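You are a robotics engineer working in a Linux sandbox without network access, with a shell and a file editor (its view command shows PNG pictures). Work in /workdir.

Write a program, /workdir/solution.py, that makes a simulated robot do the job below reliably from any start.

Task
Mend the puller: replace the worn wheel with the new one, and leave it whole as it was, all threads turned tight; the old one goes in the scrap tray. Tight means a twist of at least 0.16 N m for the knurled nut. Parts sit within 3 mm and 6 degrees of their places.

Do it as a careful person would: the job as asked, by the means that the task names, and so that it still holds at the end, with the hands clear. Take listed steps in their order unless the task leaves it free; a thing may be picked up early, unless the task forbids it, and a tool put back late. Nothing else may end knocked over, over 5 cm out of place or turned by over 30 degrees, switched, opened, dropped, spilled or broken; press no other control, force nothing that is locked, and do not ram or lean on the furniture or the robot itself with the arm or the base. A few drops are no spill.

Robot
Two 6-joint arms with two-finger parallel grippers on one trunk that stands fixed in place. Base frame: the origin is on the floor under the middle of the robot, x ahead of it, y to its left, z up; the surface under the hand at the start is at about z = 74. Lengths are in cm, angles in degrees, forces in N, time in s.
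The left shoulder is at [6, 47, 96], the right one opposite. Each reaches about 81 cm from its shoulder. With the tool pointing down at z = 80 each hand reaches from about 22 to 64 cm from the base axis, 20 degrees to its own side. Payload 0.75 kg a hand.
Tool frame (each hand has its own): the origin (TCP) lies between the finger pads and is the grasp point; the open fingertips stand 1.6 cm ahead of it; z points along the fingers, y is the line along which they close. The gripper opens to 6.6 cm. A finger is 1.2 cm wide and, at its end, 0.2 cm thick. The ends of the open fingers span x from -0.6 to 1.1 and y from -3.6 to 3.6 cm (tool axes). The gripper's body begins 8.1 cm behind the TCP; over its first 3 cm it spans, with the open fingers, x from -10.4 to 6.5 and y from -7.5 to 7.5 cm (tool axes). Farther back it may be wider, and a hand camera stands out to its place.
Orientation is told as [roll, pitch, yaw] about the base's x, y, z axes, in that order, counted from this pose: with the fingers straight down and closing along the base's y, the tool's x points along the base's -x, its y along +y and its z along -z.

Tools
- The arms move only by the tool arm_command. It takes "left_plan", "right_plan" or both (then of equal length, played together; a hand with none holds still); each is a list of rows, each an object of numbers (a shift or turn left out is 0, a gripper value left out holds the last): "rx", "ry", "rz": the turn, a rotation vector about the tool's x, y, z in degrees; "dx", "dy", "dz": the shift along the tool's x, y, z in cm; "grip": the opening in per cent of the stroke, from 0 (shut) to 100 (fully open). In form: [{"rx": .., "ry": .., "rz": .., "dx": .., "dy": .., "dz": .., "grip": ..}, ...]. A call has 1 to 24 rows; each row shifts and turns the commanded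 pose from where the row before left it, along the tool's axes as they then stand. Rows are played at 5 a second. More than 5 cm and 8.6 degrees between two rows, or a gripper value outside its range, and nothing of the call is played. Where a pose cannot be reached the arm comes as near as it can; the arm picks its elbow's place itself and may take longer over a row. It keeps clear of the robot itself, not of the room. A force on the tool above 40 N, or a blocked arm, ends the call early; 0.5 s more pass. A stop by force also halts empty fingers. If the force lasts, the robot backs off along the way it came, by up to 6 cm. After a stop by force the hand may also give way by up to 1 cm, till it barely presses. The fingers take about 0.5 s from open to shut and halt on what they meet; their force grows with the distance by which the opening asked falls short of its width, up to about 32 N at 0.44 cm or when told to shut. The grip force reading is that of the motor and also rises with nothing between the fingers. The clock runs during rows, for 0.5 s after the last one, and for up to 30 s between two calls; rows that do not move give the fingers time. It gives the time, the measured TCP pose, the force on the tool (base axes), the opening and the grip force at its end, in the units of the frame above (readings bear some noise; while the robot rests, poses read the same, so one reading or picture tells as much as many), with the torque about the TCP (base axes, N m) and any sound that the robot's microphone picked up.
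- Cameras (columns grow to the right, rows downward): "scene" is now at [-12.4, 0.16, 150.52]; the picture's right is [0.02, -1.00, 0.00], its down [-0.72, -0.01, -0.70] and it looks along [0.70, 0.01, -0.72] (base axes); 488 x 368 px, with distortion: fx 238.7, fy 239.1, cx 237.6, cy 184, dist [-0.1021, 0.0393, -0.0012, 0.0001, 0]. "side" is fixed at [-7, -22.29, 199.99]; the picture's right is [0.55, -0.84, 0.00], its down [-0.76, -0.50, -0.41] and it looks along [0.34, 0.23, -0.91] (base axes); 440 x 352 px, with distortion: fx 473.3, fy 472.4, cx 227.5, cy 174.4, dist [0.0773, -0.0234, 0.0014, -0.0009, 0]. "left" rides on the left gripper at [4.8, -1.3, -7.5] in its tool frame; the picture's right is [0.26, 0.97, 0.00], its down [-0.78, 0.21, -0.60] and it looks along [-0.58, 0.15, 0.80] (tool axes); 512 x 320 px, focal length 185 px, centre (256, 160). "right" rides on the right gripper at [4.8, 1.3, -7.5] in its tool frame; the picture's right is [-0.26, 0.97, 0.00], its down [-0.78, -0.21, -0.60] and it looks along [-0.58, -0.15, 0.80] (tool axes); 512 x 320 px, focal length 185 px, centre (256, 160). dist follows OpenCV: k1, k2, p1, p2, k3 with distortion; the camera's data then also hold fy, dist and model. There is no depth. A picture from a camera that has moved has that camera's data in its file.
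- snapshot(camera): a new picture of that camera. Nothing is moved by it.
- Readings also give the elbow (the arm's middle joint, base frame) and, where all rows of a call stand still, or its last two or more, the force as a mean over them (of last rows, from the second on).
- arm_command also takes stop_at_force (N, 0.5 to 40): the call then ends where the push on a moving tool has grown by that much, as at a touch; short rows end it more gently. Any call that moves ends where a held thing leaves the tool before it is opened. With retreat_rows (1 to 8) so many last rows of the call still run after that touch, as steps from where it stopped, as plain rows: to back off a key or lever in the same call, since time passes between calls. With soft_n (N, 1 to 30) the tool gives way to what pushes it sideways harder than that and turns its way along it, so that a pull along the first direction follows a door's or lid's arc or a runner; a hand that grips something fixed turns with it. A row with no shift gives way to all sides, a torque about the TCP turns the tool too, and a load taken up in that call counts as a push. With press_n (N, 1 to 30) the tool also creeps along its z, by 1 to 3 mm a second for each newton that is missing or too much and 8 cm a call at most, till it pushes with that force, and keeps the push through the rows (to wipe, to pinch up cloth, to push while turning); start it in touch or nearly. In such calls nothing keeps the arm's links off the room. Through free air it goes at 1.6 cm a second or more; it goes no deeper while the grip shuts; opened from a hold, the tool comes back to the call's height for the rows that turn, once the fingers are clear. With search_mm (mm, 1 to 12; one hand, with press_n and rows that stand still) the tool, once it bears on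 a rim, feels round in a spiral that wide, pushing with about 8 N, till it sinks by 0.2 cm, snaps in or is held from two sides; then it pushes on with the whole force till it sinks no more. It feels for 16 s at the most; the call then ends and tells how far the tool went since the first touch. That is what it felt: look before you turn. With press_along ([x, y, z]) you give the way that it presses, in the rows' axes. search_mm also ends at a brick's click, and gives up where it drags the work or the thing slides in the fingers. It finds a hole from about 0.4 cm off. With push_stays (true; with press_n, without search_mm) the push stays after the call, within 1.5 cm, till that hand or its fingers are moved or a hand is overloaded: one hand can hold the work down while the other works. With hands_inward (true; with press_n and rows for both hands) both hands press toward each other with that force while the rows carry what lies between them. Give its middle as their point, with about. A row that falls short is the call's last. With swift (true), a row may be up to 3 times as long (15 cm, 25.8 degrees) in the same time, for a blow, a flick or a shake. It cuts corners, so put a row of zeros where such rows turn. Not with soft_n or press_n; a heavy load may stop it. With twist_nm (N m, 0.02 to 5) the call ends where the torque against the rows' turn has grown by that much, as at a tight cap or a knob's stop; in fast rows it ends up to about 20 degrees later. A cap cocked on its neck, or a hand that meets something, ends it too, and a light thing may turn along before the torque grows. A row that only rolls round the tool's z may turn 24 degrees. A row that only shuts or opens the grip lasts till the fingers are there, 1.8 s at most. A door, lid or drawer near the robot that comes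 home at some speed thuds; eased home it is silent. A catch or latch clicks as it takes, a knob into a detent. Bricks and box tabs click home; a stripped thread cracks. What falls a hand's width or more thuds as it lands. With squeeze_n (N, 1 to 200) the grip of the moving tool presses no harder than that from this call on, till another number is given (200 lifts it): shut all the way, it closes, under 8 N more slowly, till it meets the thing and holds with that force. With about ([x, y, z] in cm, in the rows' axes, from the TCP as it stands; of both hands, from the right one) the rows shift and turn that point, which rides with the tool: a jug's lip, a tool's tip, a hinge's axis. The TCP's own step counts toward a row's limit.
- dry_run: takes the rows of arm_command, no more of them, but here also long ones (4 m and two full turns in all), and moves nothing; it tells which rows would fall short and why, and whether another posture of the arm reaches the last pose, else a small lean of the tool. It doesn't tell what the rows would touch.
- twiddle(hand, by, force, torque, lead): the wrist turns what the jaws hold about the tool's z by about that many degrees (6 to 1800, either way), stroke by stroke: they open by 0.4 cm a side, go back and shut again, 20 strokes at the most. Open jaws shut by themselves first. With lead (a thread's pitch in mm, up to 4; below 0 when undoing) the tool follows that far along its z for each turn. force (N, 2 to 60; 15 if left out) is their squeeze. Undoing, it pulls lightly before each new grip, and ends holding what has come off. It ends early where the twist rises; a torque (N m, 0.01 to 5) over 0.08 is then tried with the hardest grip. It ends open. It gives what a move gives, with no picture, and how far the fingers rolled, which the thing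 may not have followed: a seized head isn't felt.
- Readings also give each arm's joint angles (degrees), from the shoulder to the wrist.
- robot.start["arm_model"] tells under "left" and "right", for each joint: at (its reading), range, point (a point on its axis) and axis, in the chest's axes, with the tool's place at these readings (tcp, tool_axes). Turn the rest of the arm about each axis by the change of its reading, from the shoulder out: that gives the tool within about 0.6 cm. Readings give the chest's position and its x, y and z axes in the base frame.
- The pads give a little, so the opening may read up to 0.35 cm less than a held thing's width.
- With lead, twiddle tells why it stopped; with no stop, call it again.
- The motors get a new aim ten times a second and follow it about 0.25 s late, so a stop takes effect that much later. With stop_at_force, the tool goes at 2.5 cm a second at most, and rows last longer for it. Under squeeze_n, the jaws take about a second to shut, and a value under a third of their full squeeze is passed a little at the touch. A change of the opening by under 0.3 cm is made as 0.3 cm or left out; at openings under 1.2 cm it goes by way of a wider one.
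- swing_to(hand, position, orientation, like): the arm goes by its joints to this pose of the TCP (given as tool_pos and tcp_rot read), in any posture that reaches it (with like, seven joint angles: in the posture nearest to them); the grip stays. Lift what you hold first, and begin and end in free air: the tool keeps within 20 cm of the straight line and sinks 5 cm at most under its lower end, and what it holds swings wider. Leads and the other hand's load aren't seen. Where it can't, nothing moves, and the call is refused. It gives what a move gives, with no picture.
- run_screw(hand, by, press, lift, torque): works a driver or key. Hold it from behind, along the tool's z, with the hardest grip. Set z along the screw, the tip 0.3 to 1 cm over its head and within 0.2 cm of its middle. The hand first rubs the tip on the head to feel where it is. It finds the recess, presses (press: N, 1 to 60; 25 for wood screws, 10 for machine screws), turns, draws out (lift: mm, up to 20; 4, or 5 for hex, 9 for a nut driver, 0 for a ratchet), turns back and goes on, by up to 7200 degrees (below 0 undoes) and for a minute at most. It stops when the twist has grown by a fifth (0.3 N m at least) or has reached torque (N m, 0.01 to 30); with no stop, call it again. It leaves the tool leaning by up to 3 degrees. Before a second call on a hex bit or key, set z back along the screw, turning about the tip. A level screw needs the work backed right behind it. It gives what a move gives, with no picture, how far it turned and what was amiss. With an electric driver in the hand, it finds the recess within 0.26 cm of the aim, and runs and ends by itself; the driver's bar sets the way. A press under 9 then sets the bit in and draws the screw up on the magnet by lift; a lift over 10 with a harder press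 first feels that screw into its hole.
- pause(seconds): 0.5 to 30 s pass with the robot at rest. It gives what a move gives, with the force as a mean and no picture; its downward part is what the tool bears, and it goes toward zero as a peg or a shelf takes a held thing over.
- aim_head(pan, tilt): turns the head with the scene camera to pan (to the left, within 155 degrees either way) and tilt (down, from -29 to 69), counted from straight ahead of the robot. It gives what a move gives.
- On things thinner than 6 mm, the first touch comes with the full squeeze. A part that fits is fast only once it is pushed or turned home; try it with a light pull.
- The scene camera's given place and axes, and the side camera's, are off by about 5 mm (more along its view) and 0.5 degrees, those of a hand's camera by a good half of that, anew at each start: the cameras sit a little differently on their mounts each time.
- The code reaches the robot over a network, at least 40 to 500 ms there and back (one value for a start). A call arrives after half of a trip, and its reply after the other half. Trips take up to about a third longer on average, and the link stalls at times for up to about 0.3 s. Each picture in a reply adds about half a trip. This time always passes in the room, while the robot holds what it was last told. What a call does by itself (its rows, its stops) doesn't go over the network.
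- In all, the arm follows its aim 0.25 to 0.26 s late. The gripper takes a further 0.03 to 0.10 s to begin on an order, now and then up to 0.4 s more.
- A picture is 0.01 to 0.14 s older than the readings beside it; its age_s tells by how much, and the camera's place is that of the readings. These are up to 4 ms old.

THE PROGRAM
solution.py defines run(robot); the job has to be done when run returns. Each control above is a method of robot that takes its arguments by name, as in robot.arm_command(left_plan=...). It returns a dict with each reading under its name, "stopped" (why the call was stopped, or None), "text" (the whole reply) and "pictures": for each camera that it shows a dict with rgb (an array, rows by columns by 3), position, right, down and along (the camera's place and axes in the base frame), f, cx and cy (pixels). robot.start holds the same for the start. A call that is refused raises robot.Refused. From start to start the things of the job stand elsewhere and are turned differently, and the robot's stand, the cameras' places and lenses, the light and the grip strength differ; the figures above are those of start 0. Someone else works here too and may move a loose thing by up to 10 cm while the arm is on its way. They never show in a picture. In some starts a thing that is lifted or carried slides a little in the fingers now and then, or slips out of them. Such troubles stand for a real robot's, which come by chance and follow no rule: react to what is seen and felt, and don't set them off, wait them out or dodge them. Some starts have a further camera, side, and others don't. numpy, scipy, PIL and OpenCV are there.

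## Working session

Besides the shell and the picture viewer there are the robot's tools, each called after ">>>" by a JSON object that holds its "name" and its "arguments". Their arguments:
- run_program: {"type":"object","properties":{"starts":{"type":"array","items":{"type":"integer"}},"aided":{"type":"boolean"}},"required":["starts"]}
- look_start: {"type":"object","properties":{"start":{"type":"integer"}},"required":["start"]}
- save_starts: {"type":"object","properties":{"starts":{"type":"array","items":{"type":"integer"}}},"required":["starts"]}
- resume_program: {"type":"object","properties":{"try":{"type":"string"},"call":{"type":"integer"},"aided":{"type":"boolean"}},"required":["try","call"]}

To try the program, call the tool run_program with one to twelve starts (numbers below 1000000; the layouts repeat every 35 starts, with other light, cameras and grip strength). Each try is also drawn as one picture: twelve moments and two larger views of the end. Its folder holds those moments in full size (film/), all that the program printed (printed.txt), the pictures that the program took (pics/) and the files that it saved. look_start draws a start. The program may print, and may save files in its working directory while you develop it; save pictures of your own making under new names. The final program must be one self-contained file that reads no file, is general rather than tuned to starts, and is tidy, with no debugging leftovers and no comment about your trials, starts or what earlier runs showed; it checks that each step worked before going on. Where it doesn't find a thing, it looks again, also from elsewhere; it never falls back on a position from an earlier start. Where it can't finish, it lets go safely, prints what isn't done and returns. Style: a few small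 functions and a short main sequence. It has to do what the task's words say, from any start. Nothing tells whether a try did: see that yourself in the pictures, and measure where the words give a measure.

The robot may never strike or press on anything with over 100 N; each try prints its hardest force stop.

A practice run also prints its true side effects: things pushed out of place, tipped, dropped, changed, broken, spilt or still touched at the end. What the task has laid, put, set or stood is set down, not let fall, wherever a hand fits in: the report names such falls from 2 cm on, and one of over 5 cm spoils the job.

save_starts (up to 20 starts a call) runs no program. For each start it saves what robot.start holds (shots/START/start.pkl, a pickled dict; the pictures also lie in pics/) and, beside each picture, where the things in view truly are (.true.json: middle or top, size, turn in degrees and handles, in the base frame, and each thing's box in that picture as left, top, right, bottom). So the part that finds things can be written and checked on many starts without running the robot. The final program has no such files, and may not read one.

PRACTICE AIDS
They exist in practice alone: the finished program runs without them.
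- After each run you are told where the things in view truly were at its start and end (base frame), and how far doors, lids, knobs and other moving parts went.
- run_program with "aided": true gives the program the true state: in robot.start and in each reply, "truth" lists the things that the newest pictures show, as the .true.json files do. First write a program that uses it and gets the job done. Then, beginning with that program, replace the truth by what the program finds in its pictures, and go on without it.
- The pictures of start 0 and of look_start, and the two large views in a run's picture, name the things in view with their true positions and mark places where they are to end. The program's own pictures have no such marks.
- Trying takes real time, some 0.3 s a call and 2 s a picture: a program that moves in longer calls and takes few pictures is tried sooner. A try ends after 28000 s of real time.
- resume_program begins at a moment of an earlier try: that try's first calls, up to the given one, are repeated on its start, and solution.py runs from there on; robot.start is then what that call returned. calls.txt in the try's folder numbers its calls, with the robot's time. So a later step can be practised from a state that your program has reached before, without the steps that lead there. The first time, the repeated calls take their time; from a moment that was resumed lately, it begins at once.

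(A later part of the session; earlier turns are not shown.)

```bash
cd /workdir; cat mk.sh; cat dev/tail.py; wc -l dev/main.py; sed -n 1,420p dev/main.py
```

```text
cd /workdir; cat dev/main.py dev/tail.py $1 > solution.py; python3 -m py_compile solution.py


# ======== development logging
import pickle, traceback, functools
np.set_printoptions(precision=2, suppress=True, linewidth=200)
_F = open('log.txt', 'w'); _S = dict(n=0, clock=0, truth=None, axis=np.zeros(3), last={}); _P = []
def _log(*a): print('%3d %4.0f' % (_S['n'], _S['clock']), *a, file=_F, flush=True)
def _short(v):
    if isinstance(v, Arm): return v.side
    if isinstance(v, (Bench, Picture)): return ''
    if isinstance(v, np.ndarray): return str(v[:3, 3] if v.shape == (4, 4) else v)
    if isinstance(v, (tuple, list)): return '(' + ','.join(_short(x) for x in v[:6]) + ')' if len(v) < 8 else '[%d]' % len(v)
    if isinstance(v, float): return '%.2f' % v
    return str(v)
def _wrap(name, when):
    f = globals()[name]
    def g(*a, **k):
        if when == 'in': _log('==', name, *map(_short, a))
        r = f(*a, **k)
        if when == 'out': _log('  ', name, *[x for x in a if isinstance(x, str)], '->', _short(r))
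        return r
    globals()[name] = g
for _n in 'take_off unscrew pick_up lay_down put_on start_nut tighten recover search'.split(): _wrap(_n, 'in')
for _n in 'plan fit_part height_on_shaft'.split(): _wrap(_n, 'out')
_print = print
def print(*a, **k):
    if 'file' not in k: _log('PRINT', *a)
    _print(*a, **k)
_push = Arm.push
def _pu(self, f, n):
    r = _push(self, f, n); _log('   push', f, 'rose %.2f' % r, 'at', self.pose()[:3, 3] - _S['axis'], 'F', self.force); return r
Arm.push = _pu
_fit = fit
def fit(*a, **k):
    r = _fit(*a, **k)
    if len(r[0]) == 3: _log('   fit%d share %.2f' % (len(r[0]), r[2]), r[0])
    return r
_fp = fit_puller
def fit_puller(*a, **k):
    r = _fp(*a, **k); _log('   fit9 share %.2f' % r[2], r[0]); return r
_match = match
def match(*a, **k):
    r = _match(*a, **k); _log('   match %.2f' % r[1], r[0][:3, 3]); return r
_move = Arm.move
def _m(self, *g, **k):
    r = _move(self, *g, **k); w = way(g[-1], self.pose())
    _log('  ', self.side[0], 'move', g[-1][:3, 3] - _S['axis'], 'miss', w[:3], '%.1f' % norm(w[3:]), 'F', self.force, 'w %.2f' % self.width); return r
Arm.move = _m
_snap = Arm.snapshot
def _s(self):
    p = _snap(self); _P.append(dict(n=_S['n'], data=_S['pic'], pose=self.pose(), mount=self.mount, width=self.width, held=self.held, load=self.load, truth=_S['truth'], stack=list(_S['bench'].stack), puller=_S['bench'].puller))
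    if self.held: _log('   held est', (self.pose() @ self.load)[:3, 3] - _S['axis'], 'load', self.load[:3, 3])
    return p
Arm.snapshot = _s
_survey = Bench.survey
def _sv(self, p):
    r = _survey(self, p); _S['axis'] = self.axis; _S['bench'] = self; _log('survey', r, self.axis, self.loose, self.tray[:3, 3] if r else None); return r
Bench.survey = _sv
class _Robot:
    def __init__(s, r): s.r, s.start, s.Refused = r, r.start, r.Refused
    def __getattr__(s, name):
        def call(**k):
            if 'bench' in _S and hasattr(_S['bench'], 'spots'):
                b = _S['bench']
                _CK[_S['n']] = pickle.dumps(({x: v for x, v in b.__dict__.items() if x not in ('robot', 'arms', 'working')}, [{x: v for x, v in a.__dict__.items() if x != 'robot'} for a in b.arms], b.working and b.working.side, _S.get('c0')))
            r = getattr(s.r, name)(**k); _S['n'] += 1; _S['clock'] = r.get('clock', _S['clock'])
            if name == 'snapshot':
                _S['pic'] = r['pictures'][k['camera']]; _S['truth'] = T = r.get('truth') or []
                out = []
                for t in T:
                    if t['name'] == 'knurled nut' and 'c0' not in _S: _S['c0'] = np.array(t['centre'][:2] + [74.])
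                for t in T:
                    if 'centre' in t and any(w in t['name'] for w in ('wheel', 'nut', 'pulley', 'sleeve', 'tray')):
                        key = (t['name'], tuple(t['centre']), t['tilt'], t['yaw'] if 'nut' in t['name'] else 0)
                        if key not in _S['last']:
                            _S['last'][key] = 1; out.append('%s %s tilt %s yaw %s' % (t['name'], np.r_[t['centre'][:2], t['centre'][2] - t['size'][2] / 2] - _S.get('c0', 0), t['tilt'], t['yaw']))
                if out: _log('   TRUE', '; '.join(out))
            else:
                odd = [l[:170] for l in r['text'].split('\n') if any(w in l for w in ('stopped', 'out of reach', 'sound', 'heard', 'would'))]
                if odd: _log('   !!', odd)
                rows = k.get('left_plan') or k.get('right_plan') or [{}]; side = 'left' if 'left_plan' in k else 'right'
                if 'grip' in rows[0]: _log('   grip', round(rows[0]['grip']), r[side + '_width'], r[side + '_finger_force'])
                elif 'rz' in rows[0] and 'dx' not in rows[0]: _log('   roll', round(sum(x.get('rz', 0) for x in rows)), r[side + '_torque'], r[side + '_ft_force'], 'j6', r[side + '_joint angles'][-1])
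            return r
        return call
_CK = {}
def _restore(robot, name, n):
    d, arms, working, c0 = pickle.loads(pickle.load(open('/workdir/runs/%s/ck.pkl' % name, 'rb'))[n])
    b = Bench.__new__(Bench); b.__dict__.update(d); b.robot = robot; b.arms = []
    for x in arms:
        a = Arm.__new__(Arm); a.__dict__.update(x); a.robot = robot; b.arms.append(a)
    b.working = next((a for a in b.arms if a.side == working), None)
    _S.update(n=n, bench=b, axis=b.axis)
    if c0 is not None: _S['c0'] = c0
    return b
_run = run
def run(robot):
    try: _run(_Robot(robot))
    except Exception: _log(traceback.format_exc()); print(traceback.format_exc().split('\n')[-2])
    for p in _P: p['data'] = {k: v for k, v in p['data'].items() if k != 'rgb'}
    pickle.dump(_P, open('log.pkl', 'wb')); pickle.dump(_CK, open('ck.pkl', 'wb'))
1074 dev/main.py
"""Mend the puller: take its stack apart, scrap the worn wheel, rebuild it with the new one, tighten the nut.

Lengths are in cm and angles in degrees. Poses are 4 x 4 matrices in the base frame.
"""
from collections import namedtuple

import cv2
import numpy as np
from numpy.linalg import inv, norm
from scipy import ndimage
from scipy.spatial.transform import Rotation

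# ---------------------------------------------------------------- the things and the hand

TABLE = 74.0
UP = np.array([0.0, 0.0, 1.0])
DOWN = np.diag([-1.0, 1.0, -1.0])

# Colours, as ranges of log(red / green), log(blue / green) and log(green) counted from the bench's wood.
WOOD_TONE = (0.2, -0.32, 5.08)
COLOURS = {
    'wood': ((-0.09, 0.11), (-0.13, 0.11), (-0.55, 0.3)),
    'plate': ((-0.5, -0.17), (0.28, 0.7), (-1.1, -0.1)),
    'yellow': ((-0.3, -0.03), (-2.0, -0.12), (0.0, 1.0)),
    'red': ((0.5, 1.6), (-0.05, 0.5), (-2.0, -0.3)),
    'orange': ((0.08, 0.9), (-2.0, -0.1), (-0.9, 0.3)),
    'brown': ((0.08, 0.4), (-0.3, 0.12), (-1.4, -0.3)),
    'brass': ((-0.15, 0.3), (-1.5, -0.14), (-1.2, 0.5)),
    'steel': ((-0.3, 0.0), (0.08, 0.45), (-0.9, 0.8)),
    'dark': ((-1.0, 1.0), (-1.0, 1.0), (-3.0, -0.5)),
    'black': ((-0.4, 0.5), (-0.3, 0.5), (-3.0, -1.0)),
}
# Changes of RGB across an edge whose two sides are known.
ONTO_PLATE, ONTO_LABEL, ONTO_HUB, ANY = (-90, -48, 13), (145, 118, -58), (0, 90, 160), (0, 0, 0)

# body: (from, to, radius); rings: (height, radius, change); face: (radius, colour) on the top.
Shape = namedtuple('Shape', 'height body rings face')
HUB_RINGS = [(2.2, 1.87, ONTO_HUB), (2.25, 1.15, ANY)]
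WHEEL = Shape(2.2, (0.12, 2.1, 2.77), HUB_RINGS, [(2.35, 'orange'), (1.5, 'steel'), (0.4, 'dark')])
SHAPES = {
    'new wheel': WHEEL,
    'wheel': WHEEL,
    'worn wheel': Shape(2.2, (0.1, 2.06, 2.74), HUB_RINGS, [(2.35, 'brown'), (1.5, 'steel'), (0.4, 'dark')]),
    'sleeve': Shape(2.4, (0.14, 2.31, 1.57), [(2.4, 1.14, ANY)], [(1.35, 'brass'), (0.5, 'dark')]),
    'pulley': Shape(2.1, (0.1, 2.08, 2.21), [], [(1.8, 'black'), (1.2, 'black')]),
    'nut': Shape(2.0, (0.68, 1.95, 1.84), [(2.0, 0.61, ANY)], [(1.4, 'steel'), (1.0, 'steel'), (0.2, 'dark')]),
}
SEATS = [3.4, 5.6, 8.0, 10.2, 12.3]
SHAFT = [(0.8, 1.0, 3.28), (1.0, 3.4, 2.0), (3.4, 11.91, 0.98), (11.91, 13.8, 0.6)]
TIP, THREAD_START, PITCH = 14.05, 13.4, 0.175
TRAY_FLOOR = 0.4
TRAVEL = TABLE + 19.5

STROKE, REACH = 6.59, 59.6
GENTLE, FIRM = 9, 200
SWEEP, TIGHT = 310, 0.3
PAD, WRIST = np.array([0.0, 0.0, 1.0]), np.array([0.0, 0.0, -20.0])
# The hand as balls (x, y, z, radius) in the tool frame.
HAND = np.array([(x, s * y, z, r) for s in (-1, 1) for x, y, z, r in (
    (0.2, 3.6, 1.2, 0.6), (0, 4.3, -1.2, 1.4), (0, 5, -4.5, 2.6), (0, 5, -9.5, 3.6))] + [
    (0, 0, -9.5, 3.6), (-7.5, 0, -11.5, 3.8), (4.8, 0, -8.5, 2.3), (0, 0, -15, 3.5), (0, 0, -20, 4.5)])


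class Setback(Exception):
    """A step went wrong, and may be tried again."""


class Stuck(Exception):
    """The job cannot go on."""


# ---------------------------------------------------------------- geometry

def turn(degrees):
    return Rotation.from_rotvec(np.asarray(degrees, float), degrees=True).as_matrix()


def rotvec(T):
    return Rotation.from_matrix(T[:3, :3]).as_rotvec(degrees=True)


def axes_of(columns):
    return Rotation.from_matrix(np.array(columns, float).T).as_matrix()


def tool_axes(roll_pitch_yaw):
    return Rotation.from_euler('xyz', roll_pitch_yaw, degrees=True).as_matrix() @ DOWN


def frame(place=(0, 0, 0), axes=np.eye(3)):
    T = np.eye(4)
    T[:3, :3], T[:3, 3] = axes, place
    return T


def apply(T, points):
    return np.asarray(points, float) @ T[:3, :3].T + T[:3, 3]


def nudged(T, x):
    return T @ frame(x[:3], turn(x[3:6]))


def raised(T, by):
    return frame(by * UP) @ T


def backed(T, by):
    return T @ frame(-by * UP)


def rolled(T, by):
    return T @ frame(axes=turn(by * UP))


def way(A, B):
    """The shift and the turn from pose A to pose B, in base axes."""
    return np.r_[B[:3, 3] - A[:3, 3], rotvec(B @ inv(A))]


def ring(radius, z, n=12):
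    a = np.arange(n) * 2 * np.pi / n
    return np.c_[radius * np.cos(a), radius * np.sin(a), np.full(n, z)]


def square(half, z, n=5):
    s = np.linspace(-half, half, n, endpoint=False)
    side = np.c_[s, np.full(n, -half), np.full(n, z)]
    return np.vstack([side @ turn(a * UP).T for a in (0, 90, 180, 270)])


def grid(middle, reach, step):
    s = np.arange(-reach, reach + step / 2, step)
    x, y = np.meshgrid(s, s, indexing='ij')
    return np.stack([x, y, 0 * x], -1) + middle


# ---------------------------------------------------------------- pictures

class Picture:
    def __init__(self, data):
        self.rgb = np.asarray(data['rgb'], np.float32)
        self.pose = frame(data['position'], axes_of([data['right'], data['down'], data['along']]))
        self.focus = np.array([data['f'], data.get('fy', data['f'])])
        self.centre = np.array([data['cx'], data['cy']]) - 0.5
        self.dist = data.get('dist')
        self.hidden = np.ones(self.rgb.shape[:2], np.uint8)
        self.hidden[2:-2, 2:-2] = 0
        red, green, blue = np.log(self.rgb + 12).transpose(2, 0, 1)
        tones, wood = np.dstack([red - green, blue - green, green]), WOOD_TONE
        for _ in range(4):
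            near = tones[::2, ::2][(abs(tones[::2, ::2] - wood) < (0.08, 0.07, 0.4)).all(-1)]
            wood = np.median(near, 0) if len(near) > 100 else wood
        self.tones = tones - wood

    def project(self, points):
        """The pixels of points given in the camera's frame."""
        xy = points[..., :2] / np.maximum(points[..., 2:], 0.3)
        if self.dist is not None:
            k1, k2, p1, p2, k3 = self.dist
            x, y = np.clip(xy[..., 0], -2, 2), np.clip(xy[..., 1], -2, 2)
            r2 = x * x + y * y
            k = 1 + k1 * r2 + k2 * r2 ** 2 + k3 * r2 ** 3
            xy = np.stack([x * k + 2 * p1 * x * y + p2 * (r2 + 2 * x * x),
                           y * k + p1 * (r2 + 2 * y * y) + 2 * p2 * x * y], -1)
        return self.centre + self.focus * xy

    @staticmethod
    def sample(image, uv):
        return cv2.remap(image, uv.astype(np.float32), None, cv2.INTER_LINEAR, borderMode=cv2.BORDER_REPLICATE)

    @staticmethod
    def pick(image, uv):
        x, y = np.moveaxis(np.clip(np.rint(uv), 0, (image.shape[1] - 1, image.shape[0] - 1)).astype(int), -1, 0)
        return image[y, x]

    def shows(self, uv):
        return self.pick(self.hidden, uv) == 0

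    def hide(self, points):
        hull = cv2.convexHull(np.rint(np.clip(self.project(points), -3000, 3000)).astype(np.int32))
        cv2.fillConvexPoly(self.hidden, hull, 1)
        cv2.polylines(self.hidden, [hull], True, 1, 4)

    def has(self, colours, points, unseen=0.3):
        """For points in the base frame: 1 where the picture shows one of these colours, else 0."""
        uv = self.project(apply(inv(self.pose), points))
        low, high = np.array([COLOURS[name] for name in colours.split()]).transpose(2, 0, 1)
        tones = self.pick(self.tones, uv)[..., None, :]
        return np.where(self.shows(uv), ((tones > low) & (tones < high)).all(-1).any(-1), unseen)


def match(picture, swatches, places, yaws=(0,)):
    """The pose, among these places and yaws, where a thing's coloured swatches fit best, and how well (0 to 1)."""
    places, best = places.reshape(-1, 1, 3), (None, -1)
    for yaw in yaws:
        axes = turn(yaw * UP)
        shares = [picture.has(colour, places + points @ axes.T).mean(1) for colour, points in swatches]
        score = np.exp(np.log(np.maximum(shares, 0.02)).mean(0))
        if score.max() > best[1]:
            near = norm(places[:, 0] - places[score.argmax(), 0], axis=1) < 1.5
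            best = frame(places[near & (score > 0.93 * score.max()), 0].mean(0), axes), score.max()
    return best


PULLER_SWATCHES = [('plate', np.array([(x, y, 0.8) for x in (-3.5, -1, 1.5, 4) for y in (-5, -4.2, 4.2, 5)])),
                   ('yellow', np.array([(-4.5, y, 0.8) for y in np.linspace(-2.7, 2.7, 7)])),
                   ('wood', square(7.3, 0)), ('black', ring(0.8, 9.9, 6))]
TRAY_SWATCHES = [('red', np.vstack([square(4, TRAY_FLOOR), square(1.5, TRAY_FLOOR, 2)])),
                 ('red', square(5.3, 2.6, 8)), ('wood', square(7.2, 1.5, 8))]


def part_swatches(name):
    shape = SHAPES[name]
    ground = [('wood red plate', ring(shape.body[2] + 1.5, 1))]
    return [(colour, ring(r, shape.height)) for r, colour in shape.face] + ground


# ---------------------------------------------------------------- edge models: rows of point, direction, change

def segment(a, b, n, change=ANY, trim=0.06):
    a, b = np.array(a, float), np.array(b, float)
    points = a + (b - a) * np.linspace(trim, 1 - trim, n)[:, None]
    return np.c_[points, np.tile((b - a) / norm(b - a), (n, 1)), np.tile(change, (n, 1))]


def circle(z, radius, change=ANY):
    points = ring(radius, z, int(20 + 10 * radius))
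    return np.c_[points, np.cross(UP, points) / radius, np.tile(change, (len(points), 1))]


def flanks(z0, z1, radius, eye):
    towards, aside = np.arctan2(eye[1], eye[0]), np.arccos(radius / max(norm(eye[:2]), radius))
    feet = [radius * np.array([np.cos(a), np.sin(a), 0]) for a in (towards - aside, towards + aside)]
    return np.vstack([segment(foot + z0 * UP, foot + z1 * UP, 5, trim=0.15) for foot in feet])


def in_sight(edges, eye, cylinders, slack=0.03):
    """The edges that none of these upright cylinders hides from the eye."""
    points, ray = edges[:, :3], eye - edges[:, :3] + 1e-9
    nearest = -(points[:, :2] * ray[:, :2]).sum(1) / (ray[:, :2] ** 2).sum(1)
    hidden = np.zeros(len(points), bool)
    for z0, z1, radius in cylinders:
        ends = np.sort(np.c_[z0 + slack - points[:, 2], z1 - slack - points[:, 2]] / ray[:, 2:], axis=1)
        low, high = np.maximum(ends[:, 0], 0), np.minimum(ends[:, 1], 1)
        closest = points[:, :2] + np.clip(nearest, low, high)[:, None] * ray[:, :2]
        hidden |= (high > low) & (norm(closest, axis=1) < radius - slack)
    return edges[~hidden]


def part_edges(name, eye, z=0.0):
    z0, z1, radius = SHAPES[name].body
    edges = [circle(z + z0, radius), circle(z + z1, radius), flanks(z + z0, z + z1, radius, eye)]
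    edges += [circle(z + height, r, change) for height, r, change in SHAPES[name].rings]
    return in_sight(np.vstack(edges), eye, [(z + z0, z + z1, radius)])


def plate_edges(eye):
    edges, corners = [], np.array([(-6, -6), (6, -6), (6, 6), (-6, 6)])
    for a, b in zip(corners, np.roll(corners, -1, 0)):
        z = 0 if (a + b) @ eye[:2] > 72 else 0.8
        edges.append(segment((*a, z), (*b, z), 24, ONTO_PLATE))
    label = np.array([(-5.14, -3.17, 0.8), (-3.89, -3.17, 0.8), (-3.89, 3.17, 0.8), (-5.14, 3.17, 0.8)])
    for a, b, n in zip(label, np.roll(label, -1, 0), (3, 14, 3, 14)):
        edges.append(segment(a, b, n, ONTO_LABEL, 0.8 / n))
    return np.vstack(edges)


def puller_edges(stack, eye):
    solid = SHAFT + [np.add(SHAPES[name].body, (z, z, 0)) for name, z in zip(stack, SEATS)]
    edges = [circle(1.0, 3.28)] + [part_edges(name, eye, z) for name, z in zip(stack, SEATS)]
    if 'nut' not in stack:
        edges += [circle(11.91, 0.98), circle(TIP, 0.5), flanks(12.3, 13.8, 0.6, eye)]
    return np.vstack([in_sight(plate_edges(eye), eye, solid, -0.15), in_sight(np.vstack(edges), eye, solid)])


def finger_edges(width):
    edges = []
    for s in (-1, 1):
        near, far = (np.array([x, s * (width / 2 + 0.073), 1.82]) for x in (0.8, -0.255))
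        change = np.full(3, -60.0 * s)
        edges += [segment(near + (0.436, 0.76 * s, -2), near, 12, change, 0.1), segment(near, far, 5, change, 0.2),
                  segment(far, far + (-1.208, 0.288 * s, -4), 14, change, 0.1)]
    return np.vstack(edges)


def finger_hulls(width):
    tip = ((0.8, 0.07, 1.82), (-0.26, 0.07, 1.82), (-2.2, 0.4, -5), (2, 2.2, -3.8), (2, 0.3, -5), (0, 3, -5))
    root = ((2.6, 0.8, -3.9), (2.6, 3.2, -3.9), (2.6, 3.2, -6), (-2.5, 0.4, -5), (-2.5, 0.4, -7.5), (2.6, 0.4, -6),
            (2, 0.5, -3.4))
    return [[(x, s * (width / 2 + y), z) for x, y, z in hull] for s in (-1, 1) for hull in (tip, root)]


# ---------------------------------------------------------------- fitting edge models to pictures

def traced(picture, T, edges):
    uv = picture.project(apply(T, edges[:, :3]))
    along = picture.project(apply(T, edges[:, :3] + 0.01 * edges[:, 3:6])) - uv
    along /= np.maximum(norm(along, axis=1), 1e-9)[:, None]
    return uv, along, np.c_[along[:, 1], -along[:, 0]]


def contrast(gradient, changes):
    size = norm(changes, axis=-1)
    signed = (gradient * changes).sum(-1) / np.maximum(size, 1)
    return np.where(size > 0, np.maximum(signed, 0), norm(gradient, axis=-1))


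def coarse_offsets(picture, T, edges, reach):
    """How far each edge has to go when the whole model is shifted and scaled onto the picture."""
    uv, _, across = traced(picture, T, edges)
    soft, best = cv2.GaussianBlur(picture.rgb, (0, 0), 1.5), (-1, uv)
    for scale in (0.92, 0.96, 1.0, 1.04, 1.08):
        at = uv.mean(0) + scale * (uv - uv.mean(0)) + grid(0, reach, 1.5)[..., :2].reshape(-1, 1, 2)
        gradient = (picture.sample(soft, at + 1.5 * across) - picture.sample(soft, at - 1.5 * across)) / 3
        score = (np.sqrt(np.minimum(contrast(gradient, edges[:, 6:]), 15)) * picture.shows(at)).sum(1)
        if score.max() > best[0]:
            best = score.max(), at[score.argmax()]
    return ((best[1] - uv) * across).sum(1), 0.3 * picture.shows(best[1])


def fine_offsets(picture, T, edges, reach):
    """How far each edge lies from the nearest strong edge of the picture, and the weight of that."""
    uv, along, across = traced(picture, T, edges)
    steps = np.arange(-reach - 1.5, reach + 1.6, 0.5)
    at = uv[:, None] + across[:, None] * steps[:, None]
    profile = sum(picture.sample(picture.rgb, at + k * along[:, None]) for k in (-1, 0, 1)) / 3
    g = contrast(2 * ndimage.gaussian_filter1d(profile, 1.3, axis=1, order=1), edges[:, None, 6:])
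    peak = (g[:, 1:-1] >= g[:, :-2]) & (g[:, 1:-1] > g[:, 2:]) & (abs(steps[1:-1]) <= reach)
    i, k = np.arange(len(g)), np.argmax(peak * g[:, 1:-1] * np.exp(-0.5 * (steps[1:-1] / reach) ** 2), axis=1)
    a, b, c = g[i, k], g[i, k + 1], g[i, k + 2]
    offset = np.clip(steps[k + 1] + 0.25 * (a - c) / np.minimum(a - 2 * b + c, -1e-6), -reach - 1, reach + 1)
    return offset, np.clip((b - 3) / 10, 0, 1) * peak[i, k] * picture.shows(uv)


def fit(picture, placed, model, doubt, search=0, x=0):
    """Find the correction x, of covariance doubt, with which placed(x) lays the model's edges on the picture.

    Gives x, its new covariance and the share of the edges in view that were met.
    """
    x, hold = x + np.zeros(len(doubt)), inv(doubt)
    for reach in [0] * (search > 0) + [5, 3.5, 2.5, 1.5, 1.5]:
        T = placed(x)
        edges = model(inv(T)[:3, 3])
        if len(edges) < 20:
            return x, doubt, 0.0
        uv, _, across = traced(picture, T, edges)
        offset, weight = fine_offsets(picture, T, edges, reach) if reach else coarse_offsets(picture, T, edges, search)
        moved = np.array([picture.project(apply(placed(x + 0.01 * e), edges[:, :3])) for e in np.eye(len(x))])
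        J, step = ((moved - uv) * across).sum(-1).T / 0.01, np.zeros(len(x))
        for _ in range(5):
            miss = offset - J @ step
            w = weight / (1 + (miss / (0.35 * (reach or 100))) ** 2) ** 2 / 0.8 ** 2
            H = J.T @ (J * w[:, None]) + hold
            step = np.linalg.solve(H, J.T @ (w * offset) - hold @ x)
        x = x + step
    return x, inv(H), ((weight > 0.2) & (abs(miss) < 1)).sum() / max(picture.shows(uv).sum(), min(0.5 * len(uv), 70))


def fit_puller(picture, placed, stack, doubt, search):
    """As fit, for the puller; where that fits poorly, it begins again with the plate alone, from other guesses."""
    def plate(eye):
        edges = puller_edges(stack, eye)
        return edges[edges[:, 2] < 0.9]
    best = fit(picture, placed, lambda eye: puller_edges(stack, eye), doubt, search)
    for guess in np.linspace(0, 1.2, 8)[:, None] * np.random.default_rng(0).multivariate_normal(0 * doubt[0], doubt, 8):
        if best[2] > 0.82:
            break
        x, _, _ = fit(picture, placed, plate, doubt, search + 8, guess)
        best = max(best, fit(picture, placed, lambda eye: puller_edges(stack, eye), doubt, 8, x), key=lambda f: f[2])
    return best


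def fit_part(picture, name, pose, spreads, search=0):
    """A part's pose in a picture, from a guess that is off by about these spreads, and the share of edges met."""
    def placed(x):
        return inv(picture.pose) @ nudged(pose, x) @ np.diag([1 + x[6] / 100] * 2 + [1, 1])
    doubt = np.diag(np.square([*spreads, 0.01, 1.5]))
    x, _, share = fit(picture, placed, lambda eye: part_edges(name, eye), doubt, search)
    return nudged(pose, x), share


# ---------------------------------------------------------------- an arm

class Arm:
    """An arm whose true pose is its read pose plus errors (joint offsets, a shift) learnt from its camera."""

    PLAY = np.array([0.12, 0.52, 0.36, 0.12, 0.18, 0.12])
    DOUBT = np.diag(np.square([1.5, 1, 1.5, 2, 2, 4, 1.5, 1.5, 0.7]))

    def __init__(self, robot, side):
        self.robot, self.side, self.sign = robot, side, 1 if side == 'left' else -1
        model = robot.start['arm_model'][side]
        chest = frame(robot.start['chest position'], np.array(robot.start['chest axes']).T)
        self.used = [i for i, axis in enumerate(model['axis']) if norm(axis) > 0.5]
        self.q0 = np.array(model['at'])[self.used]
        self.points = apply(chest, np.array(model['point'])[self.used])
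        self.axes = np.array(model['axis'])[self.used] @ chest[:3, :3].T
        self.axes /= norm(self.axes, axis=1)[:, None]
        self.home = chest @ frame(model['tcp'], axes_of(model['tool_axes']))
        self.shoulder = self.points[1]
        s = self.sign
        self.mount = frame((4.83, -1.275 * s, -7.44), axes_of(
            [(0.256 * s, 0.9667, 0), (-0.7759, 0.2054 * s, -0.5966), (-0.5767, 0.1528 * s, 0.8026)]))
        self.error, self.doubt = np.zeros(9), self.DOUBT
        self.slack, self.calibrated = np.zeros(6), False
        self.held, self.load, self.lean = None, None, 0
        self.note(robot.start)
        self.q_seen = self.q

    def forward(self, q):
        T, points, axes = np.eye(4), [], []
        for point, axis, R in zip(self.points, self.axes, turn(self.axes * (q - self.q0)[:, None])):
            points.append(apply(T, point))
            axes.append(T[:3, :3] @ axis)
            T = T @ frame(point - R @ point, R)
        T = T @ self.home
        return T, np.c_[np.radians(np.cross(axes, T[:3, 3] - np.array(points))), axes].T

    def solve(self, goal, q):
```

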